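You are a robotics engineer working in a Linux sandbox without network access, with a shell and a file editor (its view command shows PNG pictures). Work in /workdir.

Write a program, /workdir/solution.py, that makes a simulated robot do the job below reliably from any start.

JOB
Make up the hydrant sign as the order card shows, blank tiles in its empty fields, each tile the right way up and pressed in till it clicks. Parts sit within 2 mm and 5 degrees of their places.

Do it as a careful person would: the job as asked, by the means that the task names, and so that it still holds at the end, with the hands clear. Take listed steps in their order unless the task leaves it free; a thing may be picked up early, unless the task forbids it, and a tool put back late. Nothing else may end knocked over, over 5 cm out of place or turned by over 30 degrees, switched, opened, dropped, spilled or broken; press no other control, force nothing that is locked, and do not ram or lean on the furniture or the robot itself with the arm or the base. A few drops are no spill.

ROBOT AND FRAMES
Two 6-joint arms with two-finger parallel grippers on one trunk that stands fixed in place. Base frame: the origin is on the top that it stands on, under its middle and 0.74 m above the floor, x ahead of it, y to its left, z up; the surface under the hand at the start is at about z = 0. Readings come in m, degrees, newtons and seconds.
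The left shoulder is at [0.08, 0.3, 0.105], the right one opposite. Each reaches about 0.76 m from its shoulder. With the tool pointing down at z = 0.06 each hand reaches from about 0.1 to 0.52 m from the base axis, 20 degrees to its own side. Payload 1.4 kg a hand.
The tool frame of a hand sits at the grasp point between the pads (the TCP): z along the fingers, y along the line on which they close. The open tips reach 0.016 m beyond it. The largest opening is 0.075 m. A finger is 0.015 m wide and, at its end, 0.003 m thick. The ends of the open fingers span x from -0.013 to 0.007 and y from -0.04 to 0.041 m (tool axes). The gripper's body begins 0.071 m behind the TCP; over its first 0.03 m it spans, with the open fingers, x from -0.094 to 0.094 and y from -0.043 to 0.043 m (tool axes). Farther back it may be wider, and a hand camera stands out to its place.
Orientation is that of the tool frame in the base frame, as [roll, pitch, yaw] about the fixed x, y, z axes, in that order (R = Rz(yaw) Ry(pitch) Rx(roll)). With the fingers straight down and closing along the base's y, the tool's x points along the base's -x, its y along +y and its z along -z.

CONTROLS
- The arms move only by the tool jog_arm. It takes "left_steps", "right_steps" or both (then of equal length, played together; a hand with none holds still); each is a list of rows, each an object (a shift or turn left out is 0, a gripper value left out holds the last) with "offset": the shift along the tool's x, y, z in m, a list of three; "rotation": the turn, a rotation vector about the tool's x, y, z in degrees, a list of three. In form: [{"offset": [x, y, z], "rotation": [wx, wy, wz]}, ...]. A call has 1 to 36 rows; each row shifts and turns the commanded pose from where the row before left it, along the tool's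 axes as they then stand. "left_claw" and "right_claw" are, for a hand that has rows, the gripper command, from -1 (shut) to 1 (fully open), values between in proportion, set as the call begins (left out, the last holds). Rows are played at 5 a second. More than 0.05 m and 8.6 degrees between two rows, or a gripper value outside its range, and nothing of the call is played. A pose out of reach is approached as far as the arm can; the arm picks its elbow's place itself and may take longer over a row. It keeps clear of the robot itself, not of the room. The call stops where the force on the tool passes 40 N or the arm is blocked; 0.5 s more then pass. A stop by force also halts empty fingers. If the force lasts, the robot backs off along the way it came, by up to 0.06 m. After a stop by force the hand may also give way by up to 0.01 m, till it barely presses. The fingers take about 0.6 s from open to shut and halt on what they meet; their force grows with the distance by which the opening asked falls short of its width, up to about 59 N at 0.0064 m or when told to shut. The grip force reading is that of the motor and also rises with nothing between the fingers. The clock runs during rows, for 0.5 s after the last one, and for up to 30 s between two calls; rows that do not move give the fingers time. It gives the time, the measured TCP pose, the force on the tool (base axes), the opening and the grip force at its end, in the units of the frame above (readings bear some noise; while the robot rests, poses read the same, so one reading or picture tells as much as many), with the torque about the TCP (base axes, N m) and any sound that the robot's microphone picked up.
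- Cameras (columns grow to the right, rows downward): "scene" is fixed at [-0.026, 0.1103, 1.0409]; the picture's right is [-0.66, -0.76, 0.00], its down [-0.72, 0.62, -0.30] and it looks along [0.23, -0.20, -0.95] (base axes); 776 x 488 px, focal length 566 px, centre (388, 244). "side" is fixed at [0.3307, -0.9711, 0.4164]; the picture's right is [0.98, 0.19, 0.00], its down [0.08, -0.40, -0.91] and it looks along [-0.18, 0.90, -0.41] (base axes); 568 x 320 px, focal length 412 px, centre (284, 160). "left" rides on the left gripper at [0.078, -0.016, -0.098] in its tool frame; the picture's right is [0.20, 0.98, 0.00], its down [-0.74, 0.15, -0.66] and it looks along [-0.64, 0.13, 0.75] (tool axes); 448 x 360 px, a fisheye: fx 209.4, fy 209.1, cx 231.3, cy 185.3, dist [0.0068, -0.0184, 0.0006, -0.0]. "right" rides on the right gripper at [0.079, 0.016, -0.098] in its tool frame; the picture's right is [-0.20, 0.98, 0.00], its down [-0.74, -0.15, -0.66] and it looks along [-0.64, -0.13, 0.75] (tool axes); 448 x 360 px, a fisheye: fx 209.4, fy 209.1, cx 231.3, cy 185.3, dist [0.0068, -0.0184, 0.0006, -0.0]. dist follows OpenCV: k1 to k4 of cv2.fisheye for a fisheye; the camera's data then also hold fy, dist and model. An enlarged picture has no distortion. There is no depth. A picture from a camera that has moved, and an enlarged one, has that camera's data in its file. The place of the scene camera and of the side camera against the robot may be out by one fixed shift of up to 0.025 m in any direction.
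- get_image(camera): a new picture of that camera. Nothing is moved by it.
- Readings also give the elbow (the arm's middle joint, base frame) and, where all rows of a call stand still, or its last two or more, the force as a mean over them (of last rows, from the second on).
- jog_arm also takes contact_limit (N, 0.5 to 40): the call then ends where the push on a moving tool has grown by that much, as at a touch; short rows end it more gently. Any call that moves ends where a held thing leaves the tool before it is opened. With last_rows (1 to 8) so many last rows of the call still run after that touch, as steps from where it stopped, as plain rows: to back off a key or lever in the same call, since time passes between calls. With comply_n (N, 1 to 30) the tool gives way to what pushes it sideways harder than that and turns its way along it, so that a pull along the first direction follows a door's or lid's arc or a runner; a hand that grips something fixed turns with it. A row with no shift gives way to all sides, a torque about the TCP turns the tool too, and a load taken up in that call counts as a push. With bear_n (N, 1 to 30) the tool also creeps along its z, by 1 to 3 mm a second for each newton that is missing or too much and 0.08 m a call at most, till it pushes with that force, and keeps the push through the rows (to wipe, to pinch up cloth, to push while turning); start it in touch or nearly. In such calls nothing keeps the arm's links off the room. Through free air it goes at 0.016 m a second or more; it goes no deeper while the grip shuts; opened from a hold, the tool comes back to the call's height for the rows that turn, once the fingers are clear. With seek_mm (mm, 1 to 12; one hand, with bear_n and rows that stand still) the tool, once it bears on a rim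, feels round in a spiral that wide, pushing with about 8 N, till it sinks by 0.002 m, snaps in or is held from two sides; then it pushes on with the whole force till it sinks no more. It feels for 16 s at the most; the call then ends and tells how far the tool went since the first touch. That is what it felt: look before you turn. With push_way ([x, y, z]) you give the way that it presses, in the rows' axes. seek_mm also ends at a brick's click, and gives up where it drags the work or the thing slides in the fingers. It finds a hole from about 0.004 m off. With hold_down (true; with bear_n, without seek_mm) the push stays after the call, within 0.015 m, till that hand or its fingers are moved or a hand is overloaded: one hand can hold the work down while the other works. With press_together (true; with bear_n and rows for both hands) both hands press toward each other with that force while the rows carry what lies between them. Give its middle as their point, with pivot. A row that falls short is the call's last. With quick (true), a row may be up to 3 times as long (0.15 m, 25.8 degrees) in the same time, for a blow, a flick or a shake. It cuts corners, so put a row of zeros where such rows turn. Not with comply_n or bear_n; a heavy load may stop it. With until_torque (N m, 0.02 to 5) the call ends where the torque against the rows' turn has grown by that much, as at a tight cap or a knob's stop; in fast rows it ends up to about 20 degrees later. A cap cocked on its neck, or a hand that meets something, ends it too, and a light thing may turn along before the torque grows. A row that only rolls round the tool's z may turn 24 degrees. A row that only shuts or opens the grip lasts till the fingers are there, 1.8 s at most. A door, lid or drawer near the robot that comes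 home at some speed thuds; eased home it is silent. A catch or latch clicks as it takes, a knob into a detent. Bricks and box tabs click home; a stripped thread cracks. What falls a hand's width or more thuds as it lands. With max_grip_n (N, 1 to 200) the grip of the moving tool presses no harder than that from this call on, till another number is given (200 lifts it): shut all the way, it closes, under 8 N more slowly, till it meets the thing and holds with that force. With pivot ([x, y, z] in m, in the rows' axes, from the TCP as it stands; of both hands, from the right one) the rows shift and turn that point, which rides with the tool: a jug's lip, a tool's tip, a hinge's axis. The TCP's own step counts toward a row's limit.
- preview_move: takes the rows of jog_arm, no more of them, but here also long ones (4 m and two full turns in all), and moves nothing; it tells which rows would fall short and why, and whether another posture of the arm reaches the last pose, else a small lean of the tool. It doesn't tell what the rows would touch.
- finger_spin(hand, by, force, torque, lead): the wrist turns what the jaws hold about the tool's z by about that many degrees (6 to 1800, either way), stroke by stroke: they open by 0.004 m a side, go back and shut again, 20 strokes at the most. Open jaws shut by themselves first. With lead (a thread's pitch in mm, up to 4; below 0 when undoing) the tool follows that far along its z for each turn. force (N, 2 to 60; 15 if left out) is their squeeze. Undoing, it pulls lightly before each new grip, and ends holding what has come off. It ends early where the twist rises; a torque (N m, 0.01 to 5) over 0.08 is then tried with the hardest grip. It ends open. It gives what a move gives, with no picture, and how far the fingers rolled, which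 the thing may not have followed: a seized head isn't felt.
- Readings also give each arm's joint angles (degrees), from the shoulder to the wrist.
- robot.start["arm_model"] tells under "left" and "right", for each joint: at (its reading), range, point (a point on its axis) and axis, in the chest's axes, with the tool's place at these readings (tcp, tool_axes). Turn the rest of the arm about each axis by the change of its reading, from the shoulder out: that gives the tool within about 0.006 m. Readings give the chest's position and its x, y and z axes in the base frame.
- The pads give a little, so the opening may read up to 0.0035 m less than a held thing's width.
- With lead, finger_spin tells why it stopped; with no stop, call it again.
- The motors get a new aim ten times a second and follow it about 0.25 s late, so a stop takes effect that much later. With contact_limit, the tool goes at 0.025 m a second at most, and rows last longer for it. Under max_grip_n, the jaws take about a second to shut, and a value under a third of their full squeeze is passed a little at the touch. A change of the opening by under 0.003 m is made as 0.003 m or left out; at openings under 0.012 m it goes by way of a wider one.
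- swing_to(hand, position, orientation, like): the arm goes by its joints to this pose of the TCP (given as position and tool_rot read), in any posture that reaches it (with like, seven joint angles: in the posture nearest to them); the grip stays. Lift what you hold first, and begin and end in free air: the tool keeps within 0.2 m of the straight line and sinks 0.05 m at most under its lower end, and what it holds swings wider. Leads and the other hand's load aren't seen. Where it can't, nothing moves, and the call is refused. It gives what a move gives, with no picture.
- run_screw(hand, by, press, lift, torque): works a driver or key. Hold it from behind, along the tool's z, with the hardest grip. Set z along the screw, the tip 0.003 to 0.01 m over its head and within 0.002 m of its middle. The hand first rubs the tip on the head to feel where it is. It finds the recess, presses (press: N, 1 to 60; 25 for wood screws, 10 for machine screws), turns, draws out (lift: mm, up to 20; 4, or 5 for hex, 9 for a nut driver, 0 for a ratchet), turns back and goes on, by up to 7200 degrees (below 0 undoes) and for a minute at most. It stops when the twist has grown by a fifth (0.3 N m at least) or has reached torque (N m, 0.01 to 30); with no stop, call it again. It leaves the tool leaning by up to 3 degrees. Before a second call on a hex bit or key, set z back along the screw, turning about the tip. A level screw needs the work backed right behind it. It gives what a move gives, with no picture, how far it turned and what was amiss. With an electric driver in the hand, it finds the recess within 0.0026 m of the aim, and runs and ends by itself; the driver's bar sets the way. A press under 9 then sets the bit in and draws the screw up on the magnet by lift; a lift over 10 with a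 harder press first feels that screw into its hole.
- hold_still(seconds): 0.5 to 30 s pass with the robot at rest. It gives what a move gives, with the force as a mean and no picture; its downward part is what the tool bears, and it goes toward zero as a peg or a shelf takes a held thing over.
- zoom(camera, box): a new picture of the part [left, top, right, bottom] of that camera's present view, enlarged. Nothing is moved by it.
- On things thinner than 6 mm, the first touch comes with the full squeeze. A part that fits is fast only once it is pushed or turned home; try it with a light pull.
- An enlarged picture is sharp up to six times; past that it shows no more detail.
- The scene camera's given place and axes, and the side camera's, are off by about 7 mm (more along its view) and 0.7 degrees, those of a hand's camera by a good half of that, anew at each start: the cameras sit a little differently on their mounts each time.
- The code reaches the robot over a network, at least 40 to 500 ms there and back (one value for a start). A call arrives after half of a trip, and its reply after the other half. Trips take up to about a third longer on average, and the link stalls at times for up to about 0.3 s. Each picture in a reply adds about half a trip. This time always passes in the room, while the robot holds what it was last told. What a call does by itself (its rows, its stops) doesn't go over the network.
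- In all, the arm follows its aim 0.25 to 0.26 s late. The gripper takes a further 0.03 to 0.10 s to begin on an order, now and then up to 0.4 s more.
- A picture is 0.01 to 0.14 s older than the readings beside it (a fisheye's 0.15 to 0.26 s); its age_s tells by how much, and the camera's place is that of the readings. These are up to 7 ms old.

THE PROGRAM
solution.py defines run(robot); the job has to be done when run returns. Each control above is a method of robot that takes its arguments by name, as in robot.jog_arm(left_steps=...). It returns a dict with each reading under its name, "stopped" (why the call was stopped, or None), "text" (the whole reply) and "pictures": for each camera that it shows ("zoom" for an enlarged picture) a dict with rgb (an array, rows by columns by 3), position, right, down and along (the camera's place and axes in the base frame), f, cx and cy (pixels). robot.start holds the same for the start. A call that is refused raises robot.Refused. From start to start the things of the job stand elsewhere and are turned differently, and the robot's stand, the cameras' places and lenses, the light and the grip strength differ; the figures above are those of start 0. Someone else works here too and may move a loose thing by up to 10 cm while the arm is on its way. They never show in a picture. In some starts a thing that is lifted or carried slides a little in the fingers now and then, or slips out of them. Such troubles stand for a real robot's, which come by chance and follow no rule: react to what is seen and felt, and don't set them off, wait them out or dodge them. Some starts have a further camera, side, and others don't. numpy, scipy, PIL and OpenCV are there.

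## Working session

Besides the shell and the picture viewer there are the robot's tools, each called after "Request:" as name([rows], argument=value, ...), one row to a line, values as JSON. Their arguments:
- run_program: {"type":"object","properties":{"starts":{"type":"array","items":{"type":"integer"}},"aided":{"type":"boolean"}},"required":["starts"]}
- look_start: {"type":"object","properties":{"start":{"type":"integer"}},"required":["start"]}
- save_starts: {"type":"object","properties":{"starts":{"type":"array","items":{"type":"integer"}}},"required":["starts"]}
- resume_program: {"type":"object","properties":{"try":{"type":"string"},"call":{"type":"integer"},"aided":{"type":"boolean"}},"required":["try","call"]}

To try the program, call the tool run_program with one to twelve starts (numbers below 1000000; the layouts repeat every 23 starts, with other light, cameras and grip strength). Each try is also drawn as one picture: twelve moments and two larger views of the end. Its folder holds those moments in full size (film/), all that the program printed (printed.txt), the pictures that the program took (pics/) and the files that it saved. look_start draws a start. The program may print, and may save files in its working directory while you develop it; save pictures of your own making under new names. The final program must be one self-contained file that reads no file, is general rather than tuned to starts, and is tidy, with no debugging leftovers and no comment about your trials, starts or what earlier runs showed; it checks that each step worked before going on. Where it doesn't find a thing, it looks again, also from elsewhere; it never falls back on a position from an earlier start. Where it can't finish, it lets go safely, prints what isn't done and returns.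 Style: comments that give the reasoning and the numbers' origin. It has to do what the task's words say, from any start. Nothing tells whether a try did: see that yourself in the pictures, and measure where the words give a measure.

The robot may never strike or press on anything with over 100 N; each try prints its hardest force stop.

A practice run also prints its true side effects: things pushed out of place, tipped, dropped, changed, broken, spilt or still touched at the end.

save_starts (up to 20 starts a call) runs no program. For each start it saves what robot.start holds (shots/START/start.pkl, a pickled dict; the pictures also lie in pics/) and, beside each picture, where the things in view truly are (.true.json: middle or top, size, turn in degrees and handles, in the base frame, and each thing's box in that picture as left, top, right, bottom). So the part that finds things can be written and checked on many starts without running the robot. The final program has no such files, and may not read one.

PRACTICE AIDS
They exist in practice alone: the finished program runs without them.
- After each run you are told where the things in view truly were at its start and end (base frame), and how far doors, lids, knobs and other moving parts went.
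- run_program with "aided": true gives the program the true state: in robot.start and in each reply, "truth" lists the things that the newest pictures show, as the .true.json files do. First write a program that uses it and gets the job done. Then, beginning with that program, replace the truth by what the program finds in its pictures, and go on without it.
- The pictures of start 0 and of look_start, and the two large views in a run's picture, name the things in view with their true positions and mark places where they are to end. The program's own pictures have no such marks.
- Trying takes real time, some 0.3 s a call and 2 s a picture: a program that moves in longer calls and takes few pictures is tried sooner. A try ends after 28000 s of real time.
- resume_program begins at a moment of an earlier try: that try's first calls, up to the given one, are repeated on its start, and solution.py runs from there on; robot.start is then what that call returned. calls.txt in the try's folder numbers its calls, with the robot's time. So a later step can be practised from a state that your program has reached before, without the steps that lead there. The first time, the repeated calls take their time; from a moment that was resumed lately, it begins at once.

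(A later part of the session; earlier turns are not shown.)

```bash
cd /workdir && cat src/50_handle.py
```

```text
    # -- taking a tile --
    def behold(self, arm, tile, grip):
        """Bring the hand over a tile and renew what is known of it. Returns its place as this arm finds it."""
        self.travel(arm, arm.reach(arm.lifted(tile.place @ grip.tool)), grip.opening)
        arm.wait(1)
        picture, _, world = arm.look([140, 60, 320, 240])
        hidden = picture.cover(arm.fingers() + self.standing(world), 4)
        found, _ = find_tiles(picture, world, tile.place[:2, 3], (160, 160), hidden, True)
        overlay('tiles', picture, *[(world @ t.place, tile_edges(t.size)) for t in found])  #DBG
        seen, tile.visited = min(found, key=tile.distance, default=None), True
        if seen is None or tile.distance(seen) > ASTRAY:
            tile.doubts += 1
            raise Trouble("a tile is not where it was seen")
        if abs(yaw_of(inverse(tile.place) @ seen.place)) > 90:
            seen.turn()
        dbg('seen', seen.agreement, untwist(inverse(tile.place) @ seen.place), seen.size, 'rise', ink_rise(picture, world @ seen.place, seen.size))  #DBG
        covered = picture.flatten(world @ seen.place, np.subtract(seen.size, 3), INK_SCALE, hidden)[0] > 0
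        tile.ink = np.where(covered, tile.ink if seen.size == tile.size else 0, seen.ink)  # a fingertip is no print
        # Up to 10 mm are this arm's own error, which the tile's neighbours share.
        if seen.size != tile.size or tile.distance(seen) > 10 or abs(yaw_of(inverse(tile.place) @ seen.place)) > 5:
            tile.size, tile.place = seen.size, lying(seen.size, seen.place)
        elif grip.plain and not covered.any():  # the camera is then as far from the tile's top as from its foot
            tile.rise = ink_rise(picture, world @ seen.place, tile.size)
        return seen.place

    def settle(self, arm, tile, place, grip):
        """Lower the open fingers beside a tile on the table. Returns its pose in the tool's frame."""
        bias = 0.0
        for _ in range(10):
            # Small moves stick and jump, so each try is a whole descent.
            arm.play([arm.reach(arm.lifted(place @ grip.tool, POISED))] * 2)
            arm.creep(arm.reach(shift(z=bias) @ place @ grip.tool))
            picture, _, world = arm.look(arm.NEAR_BOX)
            view, agreement = fit_tile(picture, world @ place, tile.size, ON_TABLE, picture.cover(arm.fingers(), 4))
            overlay('near', picture, (view, tile_edges(tile.size)))  #DBG
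            dbg('nearmoved', untwist(inverse(world @ place) @ view))  #DBG
            if agreement < 0.7 or norm(view[:3, 3] - (world @ place)[:3, 3]) > 10:
                raise Trouble("a tile has gone from under the hand")
            place, held = inverse(world) @ view, arm.mount @ view
            off = untwist(inverse(grip.tool @ held))
            dbg('near', bias, agreement, 'place', untwist(place), 'off', off)  #DBG
            if np.abs(off[:2]).max() < 2.5 and abs(off[2]) < grip.leeway and np.abs(off[3:5]).max() < 2:
                return held
            bias = np.clip(bias - 0.3 * off[2], -2, 2)
        raise Trouble("the fingers do not settle beside a tile")

    def take(self, arm, tile, held, grip):
        """Grip the tile between the fingers and lift it."""
        arm.wait(4, 0)
        self.loose = [other for other in self.loose if other is not tile]
        # The fingers square the tile up between them; along them it stays as it lay.
        self.carried = tile, twist(untwist(held @ grip.tool) * (1, 0, 1, 0, 1, 0)) @ inverse(grip.squaring @ grip.tool), grip
        self.last = tile
        path = arm.straight(arm.tool(), arm.lifted(arm.tool()), 8)
        arm.play(path + path[-1:])
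        self.check_hold(arm)

    def check_grip(self, arm, picture, over_table=False):
        """See how the tile sits in the hand. Returns its pose in the tool's frame."""
        tile, held, grip = self.carried
        edges = tile_edges(tile.size, over_table)
        doubt = np.array([0.5, 0.2, 0.5, 0.3, 1, 0.3] if over_table else [0.2, 0.1, 0.2, 0.2, 0.5, 0.2])
        hidden, fits = picture.cover(arm.fingers(), 7 if over_table else 4), []
        for slid in (0, -1.5, 1.5, -3, 3):
            fits.append(fit_edges(picture, inverse(arm.mount) @ held @ shift(slid), edges,
                                  (8, 5, 3, 2) if over_table else (5, 3, 2), doubt, hidden))
            if fits[-1][1] > (0.6 if over_table else 0.35):  # over the sign it is white on white
                break
        view, agreement = max(fits, key=lambda fit: fit[1])
        moved = untwist(inverse(held) @ arm.mount @ view)
        dbg('held', agreement, arm.opening(), untwist(POINT_DOWN @ arm.mount @ view), 'moved', moved)  #DBG
        overlay('held', picture, (view, edges))  #DBG
        if over_table or norm(moved[:3]) > 0.7 or norm(moved[3:]) > 2:
            self.carried = tile, arm.mount @ view, grip
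        off = untwist(inverse(grip.tool @ self.carried[1]))
        if agreement < 0.35 or abs(off[0]) > 4 or not -2.5 < off[2] < 2 or norm(off[3:]) > 6:
            raise Trouble("a tile has shifted in the fingers")
        return self.carried[1]

    def holding(self, arm):
        """The pads give by about a millimetre."""
        return self.carried is not None and self.carried[2].width - 3.5 < arm.opening() < self.carried[2].widest + 1.5

    def check_hold(self, arm):
        if not self.holding(arm):
            raise Trouble("a tile has slipped from the fingers")

    def let_go(self, arm):
        """Open the fingers a little, with no strain left in the arm to drag the tile, and rise."""
        arm.play([arm.angles()] * 2)
        arm.wait(2, arm.opening() + 9)
        self.carried = None
        arm.creep(arm.reach(arm.lifted(arm.tool(), 12)))

    def put(self, arm, place):
        """Lay the carried tile down at a place that lies about below it."""
        tile, held, _ = self.carried
        tool = place @ inverse(held)
        self.check_hold(arm)
        low = arm.reach(shift(z=-2) @ tool)
        arm.play(arm.straight(arm.tool(), tool, 4) + [low + arm.leaning(low, np.array([0, 0, -4.0]), place[:3, 3])] * 3)
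        lies = arm.tool() @ held
        dbg('put', untwist(inverse(place) @ lies), arm.force())  #DBG
        tile.place = lying(tile.size, lies)
        self.let_go(arm)
        self.loose.append(tile)

    def bring(self, arm, place):
        """Carry the tile over a place."""
        self.travel(arm, arm.reach(arm.lifted(place @ inverse(self.carried[1]))))

    def rake(self, tile, height):
        """Push a tile toward free ground with the fingertips so high over the table. Returns whether a hand could."""
        middle = tile.place[:3, 3] * (1, 1, 0) + (0, 0, TABLE)
        free = self.free_places(tile, middle)[0] - middle[:2]
        ways = sorted((turn_by((0, 0, heading))[:, 0] for heading in range(0, 360, 20)), key=lambda way: -way[:2] @ free)
        # Rolled aside and leaning, the hand gets to within 60 mm of its arm's axis; upright and unrolled, to 150.
        hands = (0, 0), (-60, 0), (60, 0), (-60, 15), (60, 15), (-75, 30), (45, 30), (0, -35)
        for way, (roll, lean), arm in product(ways, hands, self.nearest_arms(tile)):
            rake = Rake(height, middle - arm.foot(), roll, lean)
            behind = np.abs(way @ tile.place[:3, :2]) @ tile.size[:2] / 2 + 14  # half a finger, and 6 mm for errors
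            start, end, ahead = (pose(place=middle + far * way) for far in (-behind, 35, 65))
            if all(self.can_grip(arm, tile, place, rake, 2) for place in (start, end, ahead)) and self.rehearse(arm, start, rake):
                dbg('RAKE', arm.name, tile.size, middle, way, height, roll, lean)  #DBG
                start, end = start @ rake.tool, end @ rake.tool
                self.failed.append((arm, start))  # another time, another stroke
                self.strokes += 1
                self.loose = [other for other in self.loose if other is not tile]
                self.travel(arm, arm.reach(arm.lifted(start)), 0)
                arm.play([arm.reach(arm.lifted(start, POISED))] * 2)
                arm.creep(arm.reach(start))
                arm.play(arm.straight(start, end, 3))
                dbg('raked', untwist(inverse(end) @ arm.tool()), arm.force())  #DBG
                arm.play([arm.reach(arm.outward(shift(z=6) @ arm.tool(), 3))] * 2)
                return True
        return False

    # -- setting a tile in its field --
    def locate(self, arm):
        """The tool's true pose over the sign, what turns true poses into the arm's own, and the picture."""
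        picture, angles, world = arm.look(arm.SIGN_BOX)
        bodies = [(inverse(arm.mount) @ self.carried[1], box_corners(self.carried[0].size))] if self.carried else []
        fits = []
        for x, y in product((0, -3, 3), repeat=2):  # under load the hand is up to 4 mm from where the motors tell
            view = world @ shift(x, y)
            tiles = [(view @ seat(field), box_corners((*np.add(FIELDS[field][2], 2), PROUD + 1), 1)) for field in self.filled]
            hidden = picture.cover(arm.fingers() + bodies + tiles, 4)
            # The motors tell the tilt well. Left free at first, it would let far rims latch on to their neighbours.
            for reaches, tilt in (((9, 5), 0.02), ((3, 2, 2), 0.5)):
                view, agreement = fit_edges(picture, view, sign_edges(self.filled), reaches, np.repeat((10, tilt), 3), hidden)
            fits.append((view, agreement))
            if agreement > 0.95:
                break
        view, agreement = max(fits, key=lambda fit: fit[1])
        overlay('locate', picture, (view, sign_edges(self.filled)))  #DBG
        tool = inverse(arm.mount @ view)
        dbg('locate', agreement, len(fits), untwist(inverse(tool) @ arm.tool(angles)), 'F', arm.force())  #DBG
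        if agreement <= 0.8:
            raise Trouble("the hand's camera does not make out the sign")
        return tool, arm.tool(angles) @ inverse(tool), picture

    def insert(self, arm, field, turn):
        """Dip the carried tile's corner into its recess, slide it into the recess's corner, and level it."""
        upright = level(0, 0, 0, turn)
        held, drift = self.check_grip(arm, arm.look(arm.NEAR_BOX)[0], True) @ upright, np.eye(4)
        ways = self.corners_for(arm, field, (self.carried[2].yaw + turn) % 360)

        def aim(place, push=(0, 0), down=0.0):
            angles = arm.reach(drift @ place @ inverse(held))
            return angles + arm.leaning(angles, np.r_[way * push, -down], carry(drift @ place, (0, 0, -THICK)))

        self.bring(arm, tipped(field, ways[0], BACK, 0) @ upright)
        for way, down in zip(cycle(ways), (5, 5, 7, 7)):
            for _ in range(4):
                self.check_hold(arm)
                arm.creep(aim(tipped(field, way, BACK, -7)))
                tool, drift, picture = self.locate(arm)
                held = self.check_grip(arm, picture) @ upright
                off = untwist(inverse(tipped(field, way, BACK, -7)) @ tool @ held)
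                dbg('hover', off)  #DBG
                if np.abs(off[:2]).max() < 2:
                    break
            path = [aim(tipped(field, way, BACK, min(depth, 2)), down=min(down, (depth + 7) / 2)) for depth in range(-5, 10, 2)]
            path += [aim(tipped(field, way, (BACK, 0), 2), (0, push), down) for push in (2, 4, 6, 6)]
            path += [aim(tipped(field, way, 0, 2), push, down) for push in ((2, 5), (4, 3), (6, 1), (6, 1), (4, 4), (1, 6), (1, 6))]
            path += [aim(tipped(field, way, 0, 2 + share, 1 - share), (2, 2), down + 2 * share) for share in (0.25, 0.5, 0.75, 1, 1)]
            # A tile that is in its recess stays there when it is pushed back.
            path += [aim(tipped(field, way, 0, 3, 0), -push, down) for push in (1, 3, 4, 4)]
            arm.play(path)
            off = untwist(inverse(seat(field)) @ self.locate(arm)[0] @ held)
            dbg('flat', field, off)  #DBG
            if np.abs(off[:2]).max() < 2.2 and off[2] < 2.8 and self.holding(arm):
                self.let_go(arm)
                return drift
            arm.play([arm.angles()] + [arm.reach(arm.lifted(arm.tool(), 12))] * 2)
        raise Trouble("a tile does not go into its recess")

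    def press(self, arm, field, drift):
        """Press a tile home with the tips of the shut fingers, harder by steps till it snaps."""
        x, y, _ = FIELDS[field]
        yaw = 180 * round(yaw_of(arm.tool()) / 180)

        def aim(tips, down=0.0):
            tool = drift @ pointing_down(x, y, tips, yaw)
            angles = arm.reach(tool)
            return angles + arm.leaning(angles, np.array([0, 0, -down]), carry(tool, (0, 0, TIPS)))

        self.filled.add(field)
        arm.play([aim(PROUD + 10)] * 3 + [aim(PROUD + 7), aim(PROUD + 4, 1), aim(PROUD + 2, 3)] + [aim(PROUD + 1, 4)] * 2, 0)
        tips = carry(self.locate(arm)[0], (0, 0, TIPS)) - (x, y, PROUD)
        dbg('touch', tips)  #DBG
        if tips[2] > 3:
            self.filled.remove(field)
            raise Trouble("a tile lies on the rim of its recess")
        for down in (12, 20, 26, 32, 38, 44, 50, 56):
            if "snap" in arm.heard or not arm.play([aim(PROUD, down - 3)] + [aim(PROUD, down)] * 2):
                break
            dbg('press', down, arm.force())  #DBG
        arm.play([aim(PROUD, down / 2), aim(PROUD), aim(PROUD + 10), aim(TRAVEL), aim(TRAVEL)])
        if "snap" not in arm.heard:
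            self.filled.remove(field)
            self.last.face_down = True
            raise Trouble("a tile does not snap in")
```

```bash
cd /workdir && cat src/60_plan.py
```

```text
    # -- what to do next --
    def open_fields(self):
        """The fields that may be filled now.

        A tile needs room on one side to slide in, and the fingers are wider than a narrow tile: so the
        narrow fields come before their neighbours, and no empty field is left between two tiles.
        """
        def may_wait(other, field):
            beyond = 2 * other - field
            hemmed = touching(other, beyond) and (beyond in self.filled or FIELDS[beyond][2] == NARROW)
            return FIELDS[other][2] != NARROW and not hemmed

        return [field for field in range(len(FIELDS)) if field not in self.filled and all(
            may_wait(other, field) for other in (field - 1, field + 1) if touching(field, other) and other not in self.filled)]

    def missing(self):
        """The empty fields for which no tile has been found."""
        fits = np.zeros((len(self.loose), len(FIELDS)))
        for row, tile in enumerate(self.loose):
            fits[row] = [tile.upset() and size == tile.kind() for _, _, size in FIELDS]  # it may be any tile of its size
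            fits[row, [field for field, _ in self.fields_for(tile)]] = 1
        fits[:, list(self.filled)] = 0
        served = {field for row, field in zip(*linear_sum_assignment(-fits)) if fits[row, field]}
        return set(range(len(FIELDS))) - self.filled - served

    def has_failed(self, arm, tool):
        return any(other is arm and norm(tried[:2, 3] - tool[:2, 3]) < 8 and norm(turn_of(inverse(tried) @ tool)) < 6
                   for other, tried in self.failed)

    def can_grip(self, arm, tile, place, grip, room):
        """Whether an arm gets its open fingers round a tile at a place with that much room to spare."""
        tool = place @ grip.tool
        if self.has_failed(arm, tool):
            return False
        others = [other for other in self.loose if other is not tile and norm(other.place[:2, 3] - place[:2, 3]) < 200]
        return all(angles is not None and self.clearance(arm, angles, grip.opening, others) > room
                   for angles in (arm.solve(stop, 3) for stop in (tool, arm.lifted(tool))))

    def approaches(self, field):
        """How far the hand has to lean at a field, and the arms, yaws and corners with which a tile gets in.

        Upright, the wrist may not bend far enough for the far fields. There must be room for the hover
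        above the recess, and for an arm that reaches 12 mm less far than its motors tell.
        """
        for lean in (0, 6, -6, 12, -12):
            if field not in self.reached:
                ways = [(arm.name, yaw, way) for arm, yaw, way in product(self.arms, (0, 180), product((1, -1), repeat=2))
                        if len(arm.sightings) >= 3 and all(arm.solve(shift(z=10) @ arm.outward(
                            tipped(field, np.array(way), 0, 0, share) @ Grip(FIELDS[field][2], yaw, 0, lean).tool, 12), 4)
                            is not None for share in (0, 1))]
                if ways:
                    self.reached[field] = lean, ways
        return self.reached.setdefault(field, (0, []))

    def grip_for(self, field, yaw):
        return Grip(FIELDS[field][2], yaw, 0, self.approaches(field)[0])

    def corners_for(self, arm, field, yaw):
        """The corners of a recess into which an arm can slide a tile: it comes from a side with no tile."""
        return [np.array(way) for *how, way in self.approaches(field)[1] if how == [arm.name, yaw]
                and not (touching(field, field - way[0]) and field - way[0] in self.filled)]

    def can_set(self, arm, field, yaw):
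        return self.corners_for(arm, field, yaw) and not self.has_failed(arm, seat(field) @ self.grip_for(field, yaw).tool)

    def ways_in(self, tile, place, fits, room):
        """How a tile at a place can be taken straight to one of the fields: arm, grip, field and turn."""
        for arm, yaw, (field, turn) in product(self.by_turn(), (0, 180), fits):
            grip = self.grip_for(field, yaw)
            if self.can_set(arm, field, (yaw + turn) % 360) and self.can_grip(arm, tile, place, grip, room):
                yield arm, grip, field, turn

    def by_turn(self):
        return sorted(self.arms, key=lambda arm: arm is not self.working)

    def nearest_arms(self, tile):
        return sorted(self.arms, key=lambda arm: arm.radius(tile.place))

    def free_places(self, tile, near):
        """Places on the table where a tile would lie well apart from all else, the nearest first."""
        spots = carry(self.base, [(x, y, 0) for x in range(150, 460, 20) for y in range(-460, 461, 20)])[:, :2]
        free = rectangle_distance(spots, HOLDER) > 40
        for other in self.loose:
            free &= (other is tile) | (np.linalg.norm(spots - other.place[:2, 3], axis=1) > 62)
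        for arm in self.arms:
            free &= np.linalg.norm(spots - arm.foot()[:2], axis=1) > ELBOW_ROOM
        return sorted(spots[free], key=lambda spot: norm(spot - near[:2]))

    def relay(self, arm, tile, room, takers, will_do):
        """A grip for this arm, and a place to lay a tile that will do for one of the takers, even if it lies 10 degrees off."""
        grips = (grip for grip in grips_for(tile.size) if self.can_grip(arm, tile, tile.place, grip, room))
        grips = list(islice(grips, 4))
        for spot in self.free_places(tile, tile.place[:3, 3]) if grips and takers else []:
            if norm(spot - arm.foot()[:2]) > 470 or min(norm(spot - other.foot()[:2]) for other in takers) > 470:
                continue
            for turn in (0, 180, 45, -45, 135, -135, 90, -90):
                place = lying(tile.size, level(*spot, 0, turn))
                grip = next((grip for grip in grips if self.can_grip(arm, tile, place @ grip.squaring, grip, 8)), None)
                if grip and all(will_do(place @ level(0, 0, 0, off)) for off in (0, -10, 10)):
                    return arm, tile, grip, place
        return None

    def due(self):
        """The tiles for the open fields, each with its fields and turns."""
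        now = self.open_fields()
        due = [(tile, [fit for fit in self.fields_for(tile) if fit[0] in now]) for tile in self.loose]
        return [(tile, fits) for tile, fits in due if fits]

    def plan(self):
        """The next move: arm, tile, grip, and a field with the tile's turn or else a place."""
        due = [(tile, fits) for tile, fits in self.due() if tile.refusals < REFUSALS]
        for room in (3, 1, -1):
            ways = [(tile, fits, list(self.ways_in(tile, tile.place, fits, room))) for tile, fits in due]
            direct = {field for _, _, options in ways for _, _, field, _ in options}
            for arm in self.by_turn():
                for tile, _, options in ways:
                    for other, grip, field, turn in options:
                        if other is arm:
                            return arm, tile, grip, (field, turn)
                for tile, fits, options in ways:
                    if not (options or direct.issuperset(field for field, _ in fits)):
                        setters = [other for other in self.arms
                                   if any(self.can_set(other, field, yaw) for field, _ in fits for yaw in (0, 180))]
                        move = self.relay(arm, tile, room, setters, lambda place: any(self.ways_in(tile, place, fits, 8)))
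                        if move:
                            return move
        # Rolling needs much room, so it waits till few tiles are left.
        return next(filter(None, (self.plan_roll(tile) for tile in self.loose
                                  if tile.upset() and tile.doubts < 2 and tile.refusals < REFUSALS)), None)

    def rolls(self, tile, place, room):
        """The arms and grips that can roll a tile at a place. One that was just stood up has to go on the same way round."""
        onward = tile.size in EDGEWISE and self.swung is not None and norm((place - self.swung)[:2, 3]) < ASTRAY
        for arm, yaw in product(self.nearest_arms(tile), (90, 270) if tile.size == NUMBER else (0, 180)):
            grip = Roll(tile.size, yaw)
            backward = onward and (place @ level(0, 0, 0, yaw))[:3, 0] @ self.swung[:3, 2] < 0
            if not backward and self.can_grip(arm, tile, place, grip, room):
                yield arm, grip

    def plan_roll(self, tile):
        """A move that rolls a tile on by a quarter turn, or else one that lays it where that can be done."""
        for arm, grip in self.rolls(tile, tile.place, 1):
            for spot, turn in product(self.free_places(tile, tile.place[:3, 3])[:100], range(0, 360, 45)):
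                place = lying(tile.size, level(*spot, 0, yaw_of(tile.place) + turn))
                if all(self.can_grip(arm, tile, stop, grip, 8) for stop in (grip.swung(place), place)):
                    return arm, tile, grip, grip.swung(place)
        return next(filter(None, (self.relay(arm, tile, 1, [arm], lambda place: any(self.rolls(tile, place, 8)))
                                  for arm in self.nearest_arms(tile))), None)

    def rehearse(self, arm, place, grip):
        """Ask the robot whether the hand gets down to a pose, also if friction leaves it 3 mm nearer the shoulder."""
        self.call_up(arm)
        tool = place @ grip.tool
        with suppress(Trouble):
            descent = [arm.reach(arm.lifted(arm.outward(tool, -3), by)) for by in (None, POISED, THICK, 0)]
            if arm.allows(self.route(arm, arm.reach(arm.lifted(tool)), grip.opening), descent):
                return True
        self.failed.append((arm, tool))
        return False

    def step(self, arm, tile, grip, goal):
        """Make one move of the plan. Returns whether the hand got as far as the tile."""
        to_field = isinstance(goal, tuple)
        dbg('PLAN', arm.name, tile.size, untwist(tile.place), grip.yaw, untwist(grip.tool @ POINT_DOWN)[3:], goal if to_field else untwist(goal))  #DBG
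        if not (self.rehearse(arm, tile.place, grip) and (to_field or self.rehearse(arm, goal @ grip.squaring, grip))):
            dbg('refused')  #DBG
            tile.refusals += 1
            return False
        fits, expected = self.fields_for(tile), tile.place
        with self.trying(arm, tile.place @ grip.tool):
            place = self.behold(arm, tile, grip)
        if tile.place is not expected or not (goal in self.fields_for(tile) if to_field else self.fields_for(tile) == fits):
            return True  # from close by it lies elsewhere, is another tile, or is the other way up
        if arm.radius(place) < CRAMPED and not self.rehearse(arm, place, grip):
            dbg('too near')  #DBG
            tile.place = lying(tile.size, place)
            return True
        with self.trying(arm, tile.place @ grip.tool):
            self.take(arm, tile, self.settle(arm, tile, place, grip), grip)
        if not to_field:
            self.bring(arm, goal)
            self.put(arm, goal)
            if isinstance(grip, Roll):  # how it has fallen remains to be seen
                self.swung = goal
                self.loose.remove(tile)
            return True
        field, turn = goal
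        arm.heard = ""
        with self.trying(arm, seat(field) @ level(0, 0, 0, turn) @ grip.tool):
            self.press(arm, field, self.insert(arm, field, turn))
        self.last, self.before = None, self.glance()
        checkpoint(self, f'set{len(self.filled)}')  #DBG
        return True

    @contextmanager
    def trying(self, arm, tool):
        """If this goes wrong, other ways are tried before this one again."""
        self.failed.append((arm, tool))
        yield
        self.failed.pop()

    # -- when something has gone wrong --
    def lay_down(self):
        """Lay whatever is in the hand on the nearest free place; if the hand gets to none, right below."""
        arm = self.working
        if arm is not None and self.carried and not self.holding(arm):
            self.lost.append(arm.tool()[:2, 3])
        elif arm is not None and self.carried:
            tile, held, grip = self.carried
            spots = self.free_places(tile, (arm.tool() @ held)[:3, 3])
            places = (lying(tile.size, level(*spot, 0, turn)) for spot in spots for turn in (0, 180, 90, -90))
            with suppress(Trouble, StopIteration):
                places = islice((place for place in places if self.can_grip(arm, tile, place, grip, 8)), 20)
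                self.bring(arm, next(place for place in places if self.rehearse(arm, place, grip)) @ inverse(grip.squaring))
            here = arm.tool() @ held
            self.put(arm, shift(z=self.heights(carry(here, box_corners(tile.size))).max() - TABLE) @ lying(tile.size, here))
        self.carried = None

    def fetch(self, stray):
        """Take a tile off the holder. White on white the hand's camera is no help, but here the arms are best known."""
        grips = grips_for(stray.size)
        for room, grip, arm in product((3, 1, -1, -4), grips, self.nearest_arms(stray)):
            if self.can_grip(arm, stray, stray.place, grip, room) and self.rehearse(arm, stray.place, grip):
                break
        else:
            self.failed.clear()
            raise Trouble("a tile lies on the holder where no hand gets at it")
        tool = stray.place @ grip.tool
        dbg('FETCH', arm.name, room, grip.yaw, untwist(grip.tool @ POINT_DOWN)[3:])  #DBG
        with self.trying(arm, tool):
            self.travel(arm, arm.reach(arm.lifted(tool, TRAVEL)), grip.opening)
            arm.creep(arm.reach(tool))
            dbg('down', untwist(inverse(tool) @ arm.tool()))  #DBG
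            self.take(arm, stray, inverse(grip.tool), grip)
        self.lay_down()

    def clear_holder(self):
        """Take the last tile off the holder, if it lies there."""
        if self.last is None:
            return
        picture = self.glance()
        flat, edgewise = (find_stray(self.before, picture, self.scene_view, size, self.heights)
                          for size in (self.last.kind(), next(size for size in EDGEWISE if EDGEWISE[size] == self.last.kind())))
        stray = edgewise if edgewise.agreement > flat.agreement + 0.1 else flat
        stray.face_down = self.last.face_down
        dbg('strays', flat.agreement, edgewise.agreement)  #DBG
        dbg('STRAY', stray.agreement, untwist(stray.place), self.missing()); overlay('stray', picture, (self.scene_view @ stray.place, tile_edges(stray.size)))  #DBG
        on_table = carry(stray.place, box_corners(stray.size))[:, 2].max() < TABLE + height_of(stray.size) + 1
        if stray.agreement > 0.6 and not on_table:  # a tile gives over 0.8 of an outline, shadows under 0.45
            self.loose = [tile for tile in self.loose if tile.distance(stray) > 15]
            self.fetch(stray)
            self.survey()

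    def suspect(self, known):
        """A blank too many, where a printed tile is missing, is that tile's back: the one that lies where none did before."""
        for size in {FIELDS[field][2] for field in self.missing()}:
            blanks = [tile for tile in self.loose if tile.size == size and tile.blank() and not tile.upset() and tile.doubts < 2]
            if len(blanks) > len({field for tile in blanks for field, _ in self.fields_for(tile)} - self.filled):
                max(blanks, key=lambda tile: min(map(tile.distance, known), default=0)).face_down = True
                dbg('SUSPECT', [t.place[:2, 3] for t in self.loose if t.face_down])  #DBG

    def recover(self):
        """Lay down what is in the hand and find all tiles anew."""
        self.lay_down()
        known = list(self.loose)
        self.survey()
        for look in (self.clear_holder, self.search):
            look()
            self.suspect(known)

    def loosen(self):
        """Rake a tile that no grip takes out of its corner, or one that fell on another off it. Returns whether a hand did."""
        stuck = [tile for tile, _ in self.due()] + [tile for tile in self.loose if tile.upset()]
        strokes = [(tile, THICK / 2) for tile in stuck if norm(self.free_places(tile, tile.place[:3, 3])[0] - tile.place[:2, 3]) > 20]
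        if self.missing():
            height = THICK + 3 - 3 * (self.strokes % 3)  # the first stroke passes over flat tiles, the next ones go lower
            heaps = [tile for tile in self.loose if self.unclear(tile)] + self.patches
            strokes += [(heap, height) for heap in heaps if any(norm(heap.place[:2, 3] - spot) < 150 for spot in self.lost)]
        return any(self.rake(*stroke) for stroke in strokes)

    def make_up(self):
        """Fill the fields. Four moves a tile, and a mishap with every one, are more than a good run needs."""
        moves, troubles, unsure = 0, 0, False
        while len(self.filled) < len(FIELDS):
            try:
                if unsure:
                    self.recover()
                    if not (self.plan() or self.loosen()):
                        self.forgive()
                        troubles += 3
                move = self.plan()
                if move is None:
                    raise Trouble("no tile for an open field is in reach")
                unsure = False
                moves += 1 if self.step(*move) else 0.05
            except (Trouble, self.robot.Refused) as trouble:
                dbg('TROUBLE', trouble); checkpoint(self, 'trouble')  #DBG
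                troubles, unsure = troubles + 1, True
                if troubles > 20:
                    raise
            if moves > 4 * len(FIELDS):
                raise Trouble("the tiles are moved about without getting any further")

    def forgive(self):
        """With no other way left, try again what has failed before, and read the tiles afresh."""
        self.failed.clear()
        for tile in self.loose:
            tile.doubts, tile.refusals, tile.visited = 0, 0, False

    def finish(self):
        """Leave the hands empty and clear of the work, and tell what is not as the card shows."""
        for chore in (self.lay_down, self.park):
            try:
                chore()
            except (Trouble, self.robot.Refused) as trouble:
                print(f"Not done: {trouble}.")
        wrong = set(range(len(FIELDS))) - self.filled
        if self.before is not None:
            picture = self.scene_zoom(self.scene.box_round(self.scene_view, box_corners(SIGN)))
            for field in self.filled:
                ink = read_ink(picture, self.scene_view @ seat(field), FIELDS[field][2])
                dbg('final', field, ink_distance(self.order[field], ink))  #DBG
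                if ink_distance(self.order[field], ink) > 2 * SAME_INK:
                    wrong.add(field)
        if wrong:
            print(f"Not done: fields {sorted(field + 1 for field in wrong)}, counted in reading order, are not as the card shows.")
        else:
            print("Done: every tile has snapped in, and the sign reads as the card does.")


def run(robot):
    job = Job(robot)
    try:
        job.prepare()
        checkpoint(job, 'prep'); dbg('loose', len(job.loose), job.missing())  #DBG
        job.make_up()
    except Exception as trouble:  # whatever it is, the hands must still let go and clear the work
        dbg('Error', traceback.format_exc())  #DBG
        print(f"Stopped: {trouble}.")
    job.finish()
    dbg('FILLED', len(job.filled))  #DBG
```

```bash
cd /workdir && cat src/20_vision.py
```

```text
# ---------------------------------------------------------------------------
# Pictures. A "view" is a thing's pose in the camera's frame.
# ---------------------------------------------------------------------------
class Picture:
    def __init__(self, data):
        self.rgb = np.asarray(data["rgb"])
        self.height, self.width = self.rgb.shape[:2]
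        axes = np.array([data["right"], data["down"], data["along"]], float).T
        self.camera = pose(Rotation.from_matrix(axes).as_matrix(), 1000 * np.asarray(data["position"]))
        self.focal = np.array([data["f"], data.get("fy", data["f"])])
        self.centre = np.array([data["cx"], data["cy"]]) - 0.5  # array indices count pixel middles
        self.fisheye = data["dist"] if data.get("model") == "fisheye" else None
        self.grey = self.rgb[..., 1].astype(np.float32)  # in green, the red border is dark

    def pixels(self, view, points):
        seen = carry(view, points)
        if self.fisheye is None:
            return seen[..., :2] / np.maximum(seen[..., 2:], 1.0) * self.focal + self.centre
        aside = np.maximum(np.hypot(seen[..., 0], seen[..., 1]), 1e-9)
        angle = np.arctan2(aside, seen[..., 2])
        bent = angle * np.polyval(np.r_[self.fisheye[::-1], 1], angle ** 2)
        return seen[..., :2] * (bent / aside)[..., None] * self.focal + self.centre

    def holds(self, pixels, margin=0):
        return ((pixels >= margin) & (pixels <= np.array([self.width, self.height]) - 1 - margin)).all(-1)

    def box_round(self, view, points):
        """The zoom box that takes in these points."""
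        pixels = self.pixels(view, points)
        corners = np.clip(np.r_[pixels.min(0), pixels.max(0)], 0, [self.width, self.height] * 2)
        return corners.astype(int).tolist()

    def on_plane(self, view, pixels):
        """Where the rays of an undistorted picture meet the plane z = 0 of a view."""
        rays = np.c_[(np.reshape(pixels, (-1, 2)) - self.centre) / self.focal, np.ones(len(pixels))] @ view[:3, :3]
        eye = inverse(view)[:3, 3]
        return eye - rays * eye[2] / np.minimum(rays[:, 2:], -1e-3)

    def flatten(self, view, size, scale, image=None):
        """The plane z = 0 of a view as seen from straight above, and the part that is in the picture."""
        x, y = ((np.arange(round(side * scale)) + 0.5) / scale - side / 2 for side in size[:2])
        x, y = np.meshgrid(x, -y)
        pixels = self.pixels(view, np.dstack([x, y, 0 * x])).astype(np.float32)
        flat = cv2.remap(self.grey if image is None else image, pixels[..., 0], pixels[..., 1],
                         cv2.INTER_LINEAR, borderMode=cv2.BORDER_REPLICATE)
        return flat, self.holds(pixels)

    def redness(self):
        red, green, blue = np.moveaxis(self.rgb.astype(np.float32), -1, 0)
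        return (red - np.maximum(green, blue)) / (red + 20)

    def cover(self, bodies, grow=3):
        """A mask of what convex bodies, each (view, corners), hide."""
        mask = np.zeros(self.grey.shape, np.uint8)
        for view, corners in bodies:
            if carry(view, corners)[:, 2].min() > 5:
                cv2.fillConvexPoly(mask, cv2.convexHull(self.pixels(view, corners).round().astype(np.int32)), 1)
        return cv2.dilate(mask, np.ones((2 * grow + 1,) * 2, np.uint8))


def edge(start, end, bright, signed=1, count=None):
    """Samples of a straight edge, one every 2 mm unless counted, and 1.5 mm short of the corners.

    Each is a place, the edge's direction, the way to its brighter side, and whether that side is known.
    """
    length = norm(end - start)
    along = (end - start) / length
    places = start + np.outer(np.linspace(1.5, length - 1.5, count or max(2, int(length / 2))), along)
    return np.c_[places, np.tile(np.r_[along, bright, signed], (len(places), 1))]


def outline(x, y, size, bright=1):
    """The edges of a flat rectangle that is brighter outside (1) or inside (-1)."""
    corners = box_corners(size)[:4] + (x, y, 0)
    outward = np.array([(0, 1, 0), (1, 0, 0), (0, -1, 0), (-1, 0, 0)])
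    return np.vstack([edge(corners[i], corners[(i + 1) % 4], bright * outward[i]) for i in range(4)])


def measure_edges(picture, view, edges, reach, hidden):
    """Look for each edge sample up to `reach` pixels to its sides: pixel, normal, steepness, in view."""
    places = edges[:, :3]
    pixels = picture.pixels(view, places)
    along = picture.pixels(view, places + 0.1 * edges[:, 3:6]) - pixels
    along /= np.linalg.norm(along, axis=1, keepdims=True) + 1e-12
    normal = along[:, ::-1] * (-1, 1)
    normal *= np.sign(((picture.pixels(view, places + 0.1 * edges[:, 6:9]) - pixels) * normal).sum(1))[:, None]
    offsets = np.arange(-reach - 2, reach + 2.1, 0.5)
    line = pixels[:, None] + offsets[:, None] * normal[:, None]
    profile = np.mean([cv2.remap(picture.grey, (line + k * along[:, None]).astype(np.float32), None,
                                 cv2.INTER_LINEAR, borderMode=cv2.BORDER_REPLICATE) for k in range(-2, 3)], axis=0)
    slope = 2 * gaussian_filter1d(profile, 1.6, axis=1, order=1, mode="nearest")
    slope = np.where(edges[:, 9:] > 0, slope, np.abs(slope))
    peaks = (slope[:, 4:-4] >= slope[:, 3:-5]) & (slope[:, 4:-4] >= slope[:, 5:-3])
    nearness = 1 - 0.5 * (offsets[4:-4] / reach) ** 2
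    best = (slope[:, 4:-4] * peaks * nearness).argmax(1)
    rows = np.arange(len(best))
    before, peak, after = (slope[rows, best + k] for k in (3, 4, 5))
    between = np.clip(0.25 * (before - after) / np.minimum(before - 2 * peak + after, -1e-6), -0.5, 0.5)
    visible = picture.holds(pixels, 3)
    if hidden is not None:
        column, row = pixels[visible].round().astype(int).T
        visible[visible] = hidden[row, column] == 0
    found = pixels + normal * (offsets[best + 4] + between)[:, None]
    return found, normal, peak * peaks[rows, best] * visible, visible


def fit_edges(picture, view, edges_from, reaches, doubt, hidden=None, faintest=4.0):
    """Move a view till the thing's edges lie on those of the picture.

    `edges_from` gives the edges that show from an eye's place, `doubt` how far the first guess may be
    out along and about the thing's axes. Returns the view and the share of the edges that agree.
    """
    guess, stiffness = view, 1 / np.square(doubt)
    for reach in reaches:
        edges = edges_from(inverse(view)[:3, 3])
        found, normal, steepness, visible = measure_edges(picture, view, edges, reach, hidden)
        use = steepness > faintest
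        if use.sum() < 12:
            return view, 0.0

        def misses(trial):
            return ((picture.pixels(trial, edges[use, :3]) - found[use]) * normal[use]).sum(1)

        for spread in np.array([3, 2, 1, 1]) * max(0.4, reach / 5):  # far misses count less and less
            miss = misses(view)
            slopes = np.array([misses(view @ twist(0.01 * unit)) - miss for unit in np.eye(6)]).T / 0.01
            weight = 1 / (1 + (miss / spread) ** 2)
            pull = slopes.T @ (weight * miss) + stiffness * untwist(inverse(guess) @ view)
            view = view @ twist(-np.linalg.solve(slopes.T * weight @ slopes + np.diag(stiffness), pull))
    return view, (np.abs(misses(view)) < 0.4 * reaches[-1]).sum() / visible.sum()


# ---------------------------------------------------------------------------
# The sign
# ---------------------------------------------------------------------------
BAR, STEM = (0, 25.0, (201.8, 5.8)), (0, -3.9, (5.8, 52.0))
_T_EDGES = np.vstack([outline(*BAR), outline(*STEM)])
PRINT_EDGES = np.vstack([outline(0, 0, WHITE, -1),
                         _T_EDGES[(np.abs(_T_EDGES[:, 0]) > 5) | (np.abs(_T_EDGES[:, 1] - 22) > 2)]])
RIMS = [outline(x, y, np.add(size, PLAY)) for x, y, size in FIELDS]


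def sign_edges(filled=()):
    """The print's edges, and those rims of the empty recesses whose walls face away from the eye."""
    rims = np.vstack([PRINT_EDGES[:0]] + [rim for field, rim in enumerate(RIMS) if field not in filled])
    return lambda eye: np.vstack([PRINT_EDGES, rims[((eye - rims[:, :3]) * rims[:, 6:9]).sum(1) > 0]])


def draw_sign(scale, margin=0):
    """The empty sign on the table: its brightness and its redness."""
    half = np.array(SIGN) / 2 + margin
    drawing = np.full((round(2 * half[1] * scale), round(2 * half[0] * scale), 2), (0.45, 0), np.float32)
    patches = [((0, 0, SIGN), (0.25, 1)), ((0, 0, WHITE), (1, 0)), (BAR, (0.2, 0)), (STEM, (0.2, 0))]
    for (x, y, size), shade in patches + [(field, (0.55, 0)) for field in FIELDS]:
        (left, top), (right, bottom) = (np.round((half + (x, -y) + k * np.array(size)) * scale).astype(int)
                                        for k in (-0.5, 0.5))
        drawing[top:bottom, left:right] = shade
    return drawing


def framed_fields(picture):
    """The white fields inside whole red frames, as views that put the T's bar above the middle."""
    red = cv2.morphologyEx((picture.redness() > 0.25).astype(np.uint8), cv2.MORPH_CLOSE, np.ones((3, 3)))
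    contours, family = cv2.findContours(red, cv2.RETR_CCOMP, cv2.CHAIN_APPROX_NONE)
    lens = np.c_[np.r_[np.diag(picture.focal), [[0, 0]]], np.r_[picture.centre, 1]]
    views = []
    for index, contour in enumerate(contours):
        if family[0, index, 3] < 0 or cv2.contourArea(contour) < 1500:
            continue
        hull = cv2.convexHull(contour, clockwise=False)
        quad = cv2.approxPolyDP(hull, 0.03 * cv2.arcLength(hull, True), True)[:, 0].astype(float)
        if len(quad) != 4:
            continue
        fits = []
        for first in range(4):
            _, turn, place = cv2.solvePnP(box_corners(WHITE)[:4], np.roll(quad, first, 0), lens, None,
                                          flags=cv2.SOLVEPNP_SQPNP)
            fits.append(fit_edges(picture, pose(cv2.Rodrigues(turn)[0], place.ravel()), lambda eye: PRINT_EDGES,
                                  (5, 3, 2), np.full(6, 100.0)))
        view, agreement = max(fits, key=lambda fit: fit[1])
        if agreement > 0.8:
            views.append(view)
    return views


def search_sign(picture, guesses):
    """The view of the empty sign, from guesses that may each be 60 mm out along the table."""
    scale, reach = 0.5, 60
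    drawing = cv2.GaussianBlur(draw_sign(scale, reach), (0, 0), 0.7)
    image = np.dstack([picture.grey / np.percentile(picture.grey, 90), np.clip(2 * picture.redness(), 0, 1)])
    matches = []
    for view in guesses:
        flat, inside = picture.flatten(view, SIGN, scale, image.astype(np.float32))
        scores = cv2.matchTemplate(drawing, flat, cv2.TM_CCOEFF_NORMED, mask=inside.astype(np.uint8))
        _, score, _, (column, row) = cv2.minMaxLoc(np.nan_to_num(scores, posinf=0, neginf=0))
        matches.append((score, view @ shift(reach - column / scale, row / scale - reach)))
    matches.sort(key=lambda match: -match[0])
    return max((fit_edges(picture, view, sign_edges(), (10, 6, 6, 3, 2), np.full(6, 100.0))
                for _, view in matches[:4]), key=lambda fit: fit[1])


# ---------------------------------------------------------------------------
# The tiles
# ---------------------------------------------------------------------------
ALONG_TABLE = np.array([10, 10, 0.02, 0.02, 0.02, 10])
ON_TABLE = np.array([10, 10, 3, 0.1, 0.1, 10])
SAME_INK = 0.13
INK_SCALE = 2  # pixels a mm in the pictures of what is printed on a field or a tile


def tile_edges(size, on_table=True, blur=0.0):
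    """A tile's outline from an eye's place, and the creases between its top and the sides that show.

    Only against the dark table is it known which side of the outline is the brighter one. A side that
    shows narrower than `blur` mm makes one edge, not two. Long and short edges get as many samples:
    light and shade shift an edge as a whole, so its length makes it no surer.
    """
    corners, height = box_corners(size), height_of(size)
    outward, up = np.array([(0, 1, 0), (1, 0, 0), (0, -1, 0), (-1, 0, 0)]), np.array([0, 0, 1])

    def edges_from(eye):
        def rounded(start, end, faces, outer=True, count=24):
            """An edge where it shows: a little inside the line in which its two faces would meet."""
            out = np.cross(end - start, eye - start) if outer else faces
            out = out * np.sign(out @ faces) / norm(out)
            inset = ROUNDING * (out @ faces - 1) * out
            return edge(start - inset, end - inset, -out, on_table and outer, count)

        facing = [((eye - corners[i]) @ outward[i]) / norm(eye) for i in range(4)]
        edges = []
        for i, j in ((0, 1), (1, 2), (2, 3), (3, 0)):
            if facing[i] < 0:
                edges.append(rounded(corners[i], corners[j], outward[i] + up))
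            elif facing[i] * height < blur:
                edges.append(rounded(*(corners[[i, j]] - up * height / 2), outward[i]))
            elif facing[i] > 0.15:  # in between, neither the one edge nor the two are exact
                edges.append(rounded(corners[i], corners[j], outward[i] + up, outer=False))
                edges.append(rounded(corners[i + 4], corners[j + 4], outward[i] - up))
            if facing[i] * facing[j] < 0 and max(facing[i], facing[j]) > 0.3:
                edges.append(rounded(corners[j], corners[j + 4], outward[i] + outward[j], count=8))
        return np.vstack(edges)
    return edges_from


def fit_tile(picture, guess, size, doubt, hidden, on_table=True):
    """Fit a lying tile: first along the table, then in height and tilt as well.

    An edge can latch on to its neighbour, so a poor fit is tried again from nearer and farther.
    """
    pixel, blur = norm(guess[:3, 3]) / picture.focal[0], 3.5
    edges, fits = tile_edges(size, on_table, blur * pixel), []
    farther = guess[:3, 3] @ guess[:3, :3] / norm(guess[:3, 3]) * 2 * doubt[2]
    for aside in (0 * farther, farther, -farther):
        view = guess @ shift(*aside)
        for reaches, freedom in (((3.0,), ALONG_TABLE), ((3.0, 2.0, 1.5), doubt)):
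            view, agreement = fit_edges(picture, view, edges, np.maximum(np.divide(reaches, pixel), blur), freedom, hidden)
        fits.append((view, agreement))
        if agreement > 0.9:
            break
    return max(fits, key=lambda fit: fit[1])


def read_ink(picture, view, size):
    """How dark a face is, from 0 (paper) to 1 (black), short of its rim."""
    face, _ = picture.flatten(view, np.subtract(size, 3), INK_SCALE)
    return np.clip((0.8 - face / max(np.percentile(face, 80), 1)) / 0.45, 0, 1)


def ink_distance(wanted, seen):
    """From 0 (the same print) to 1 (nothing shared), whatever small shift lies between the two.

    In a blurred picture thin strokes come out pale, so either print may be half as dark as the other.
    """
    wanted, seen = (cv2.GaussianBlur(ink, (0, 0), 0.6 * INK_SCALE) for ink in (wanted, seen))
    wanted *= np.clip(norm(seen) / (norm(wanted) + 1e-6), 0.5, 2)
    room = 3 * INK_SCALE
    shared = cv2.matchTemplate(np.pad(wanted, room), seen, cv2.TM_CCORR).max()
    total = (wanted ** 2).sum() + (seen ** 2).sum()
    return float((total - 2 * shared) / (total + 2 * INK_SCALE ** 2))  # 2 mm2 of ink are only a speck


def ink_rise(picture, view, size):
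    """How far the middle between a print's top and foot lies above the middle of its tile."""
    face, _ = picture.flatten(view, np.subtract(size, 4), 20)
    rows = np.flatnonzero((face < 0.55 * np.percentile(face, 80)).sum(1) > 20)
    return (len(face) - 1 - rows[0] - rows[-1]) / 40 if len(rows) else 0.0


class Tile:
    def __init__(self, place, size, ink, agreement):
        self.place, self.size, self.ink, self.agreement = place, size, ink, agreement
        self.visited = False  # whether a hand has come to look at it
        self.doubts = 0  # how often that was in vain
        self.rise = 0.0  # known only from close by
        self.refusals = 0  # how often the robot would not let a hand get to it
        self.face_down = False  # whether there is reason to think so; a tile's back is blank

    def blank(self):
        return ink_distance(0 * self.ink, self.ink) < SAME_INK

    def upset(self):
        return self.size in EDGEWISE or self.face_down and self.blank()

    def kind(self):
        """Its size when it lies flat."""
        return EDGEWISE.get(self.size, self.size)

    def distance(self, other):
        return norm(self.place[:2, 3] - other.place[:2, 3])

    def turn(self):
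        """Take the other end for its top."""
        self.place, self.ink, self.rise = self.place @ HALF_TURN, self.ink[::-1, ::-1].copy(), -self.rise


def match_tiles(bright, sizes, eye):
    """How well a tile's top fits the bright patches at each pixel (2 mm), and with which size and yaw it fits best."""
    shapes, scores = list(product(sizes, range(0, 180, 6))), []
    for size, yaw in shapes:
        top = carry(level(0, 0, 0, yaw), box_corners(size)[:4])[:, :2]
        foot = top + eye[:2] * height_of(size) / eye[2]  # it shows beside the top, on the eye's side
        face, whole = (cv2.fillConvexPoly(np.zeros((160, 160), np.uint8), cv2.convexHull(
            (corners * (2, -2) + 79.5).round().astype(np.int32)), 1) for corners in (top, np.r_[top, foot]))
        ring = cv2.dilate(whole, cv2.getStructuringElement(cv2.MORPH_ELLIPSE, (17, 17))) - whole
        kernel = cv2.resize(face / face.sum() - ring / ring.sum(), (40, 40), interpolation=cv2.INTER_AREA)
        scores.append(cv2.filter2D(bright, -1, 16 * kernel, borderType=cv2.BORDER_CONSTANT))
    return np.max(scores, axis=0), np.argmax(scores, axis=0), shapes


def find_tiles(picture, world, middle, extent, hidden, close=False):
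    """The tiles within a rectangle of the table, and the bright patches that fit none; `world` is the view of the sign.

    Only from close by does a tile's size tell its height, and may a finger hide some of it.
    """
    ground = level(*middle[:2], TABLE + THICK)
    flat, inside = picture.flatten(world @ ground, extent, 1)
    inside &= picture.flatten(world @ ground, extent, 1, hidden)[0] == 0
    if inside.sum() < 3000:
        return [], []
    # Tiles are about 1.7 times as bright as the table; opening wipes out all that is as small as they.
    table = cv2.morphologyEx(cv2.medianBlur(flat.astype(np.uint8), 15), cv2.MORPH_CLOSE, np.ones((9, 9)))
    table = np.maximum(cv2.morphologyEx(table, cv2.MORPH_OPEN, np.ones((55, 55))), 0.8 * np.median(flat[inside]))
    bright = binary_fill_holes((flat > 1.33 * table) & inside).astype(np.float32)
    bright = cv2.resize(bright, None, fx=0.5, fy=0.5, interpolation=cv2.INTER_AREA)
    eye = inverse(world @ ground)[:3, 3]
    rows, columns = np.indices(bright.shape)
    match = cache(lambda *sizes: match_tiles(bright, sizes, eye))

    def fit(near, *sizes):
        """The tile that fits best within a mask, or None if no whole one is there."""
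        score, shape, shapes = match(*sizes)
        row, column = np.unravel_index((score * near).argmax(), score.shape)
        size, yaw = shapes[shape[row, column]]
        top = np.array([2 * column - extent[0] / 2, extent[1] / 2 - 2 * row, 0])
        guess = ground @ level(*top + (eye - top) * (height_of(size) - THICK) / eye[2], yaw)
        corners = carry(guess, box_corners(np.add(size, 8)))
        pixels = picture.pixels(world, corners).astype(int)
        if (score[row, column] <= 0.5 or not picture.holds(pixels).all()
                or rectangle_distance(corners - ground[:3, 3], extent).max() > 0
                or not close and hidden[pixels[:, 1], pixels[:, 0]].any()):
            return None  # cut by a border, a wide tile looks like a narrow one
        view, agreement = fit_tile(picture, world @ guess, size, ON_TABLE if close else ALONG_TABLE, hidden)
        # Nearly all tiles lie flat, so one on edge has to fit clearly better.
        return Tile(inverse(world) @ view, size, read_ink(picture, view, size), agreement - 0.1 * (size in EDGEWISE))

    tiles, patches, score = [], [], match(WIDE, NARROW, NUMBER)[0].copy()
    while score.max() > 0.5:
        row, column = np.unravel_index(score.argmax(), score.shape)
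        near = (np.hypot(rows - row, columns - column) <= 8) & (score > 0)
        score[near] = 0
        tile = fit(near, WIDE, NARROW, NUMBER)
        if tile and all(rectangle_distance((inverse(other.place) @ tile.place)[:3, 3], other.size) > 3 for other in tiles):
            if tile.agreement < 0.9:
                tile = max(filter(None, [tile] + [fit(near, size) for size in EDGEWISE]), key=lambda rival: rival.agreement)
            (tiles if tile.agreement > 0.7 else patches).append(tile)
    return tiles, patches


def resting(x, y, yaw, size, heights):
    """The pose of a tile that lies on uneven ground: its middle is as low as that allows."""
    under = np.array(list(product(*(np.linspace(1.5 - side / 2, side / 2 - 1.5, int(side)) for side in size[:2]), [0])))
    ground = heights(carry(level(x, y, 0, yaw), under))
    *slopes, height = linprog((0, 0, 1), -(under + (0, 0, 1)), -ground, bounds=[(-0.8, 0.8)] * 2 + [(None, None)]).x
    tilt = turn_by(np.degrees(np.arctan((slopes[1], -slopes[0], 0))))
    return level(x, y, height + height_of(size) / tilt[2, 2], yaw) @ pose(tilt)


def find_stray(before, picture, world, size, heights):
    """A tile that has come to lie on the holder since an earlier picture, and how much of its outline is new."""
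    scale, extent, ground = 1.5, np.add(HOLDER, 80), shift(z=THICK)
    old, new = (cv2.GaussianBlur(np.log(shot.flatten(world @ ground, extent, scale)[0] + 20), (0, 0), 1.0)
                for shot in (before, picture))
    slopes = [np.dstack(np.gradient(image))[..., ::-1] * (scale, -scale) for image in (new, new - old)]
    corners, scores = box_corners(size)[:4], []
    for yaw in range(0, 180, 4):
        turn, score = level(0, 0, 0, yaw), 0
        ends = (carry(turn, corners)[:, :2] * (scale, -scale) + 50).round().astype(int).tolist()
        for axis in (0, 1):
            kernel = np.zeros((101, 101), np.float32)
            for side in (1 - axis, 3 - axis):
                cv2.line(kernel, ends[side], ends[(side + 1) % 4], 1)
            # White on white, an outline steps by some 3 % a mm; more than that is no further proof.
            fresh = np.clip(np.minimum(*(np.abs(slope @ turn[:2, axis]) for slope in slopes)) / 0.03 - 0.2, 0, 1)
            score = score + cv2.filter2D(fresh.astype(np.float32), -1, kernel / kernel.sum() / 2, borderType=cv2.BORDER_CONSTANT)
        scores.append(score)
    margin = round(25 * scale)  # farther out, a tile lies on the table
    scores = np.array(scores)[:, margin:-margin, margin:-margin]
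    step, row, column = np.unravel_index(scores.argmax(), scores.shape)
    place = ground @ level((column + margin + 0.5) / scale - extent[0] / 2, extent[1] / 2 - (row + margin + 0.5) / scale, 0, 4 * step)
    eye = inverse(world)[:3, 3]
    for last in (False, False, True):
        # Its height follows from what lies under it, and its place from where that height meets the ray.
        height = resting(*place[:2, 3], yaw_of(place), size, heights)[2, 3]
        x, y, _ = eye + (place[:3, 3] - eye) * (height - eye[2]) / (place[2, 3] - eye[2])
        place = resting(x, y, yaw_of(place), size, heights)
        if not last:
            place = inverse(world) @ fit_tile(picture, world @ place, size, ALONG_TABLE, None, False)[0]
    return Tile(place, size, read_ink(picture, world @ place, size), float(scores.max()))
```

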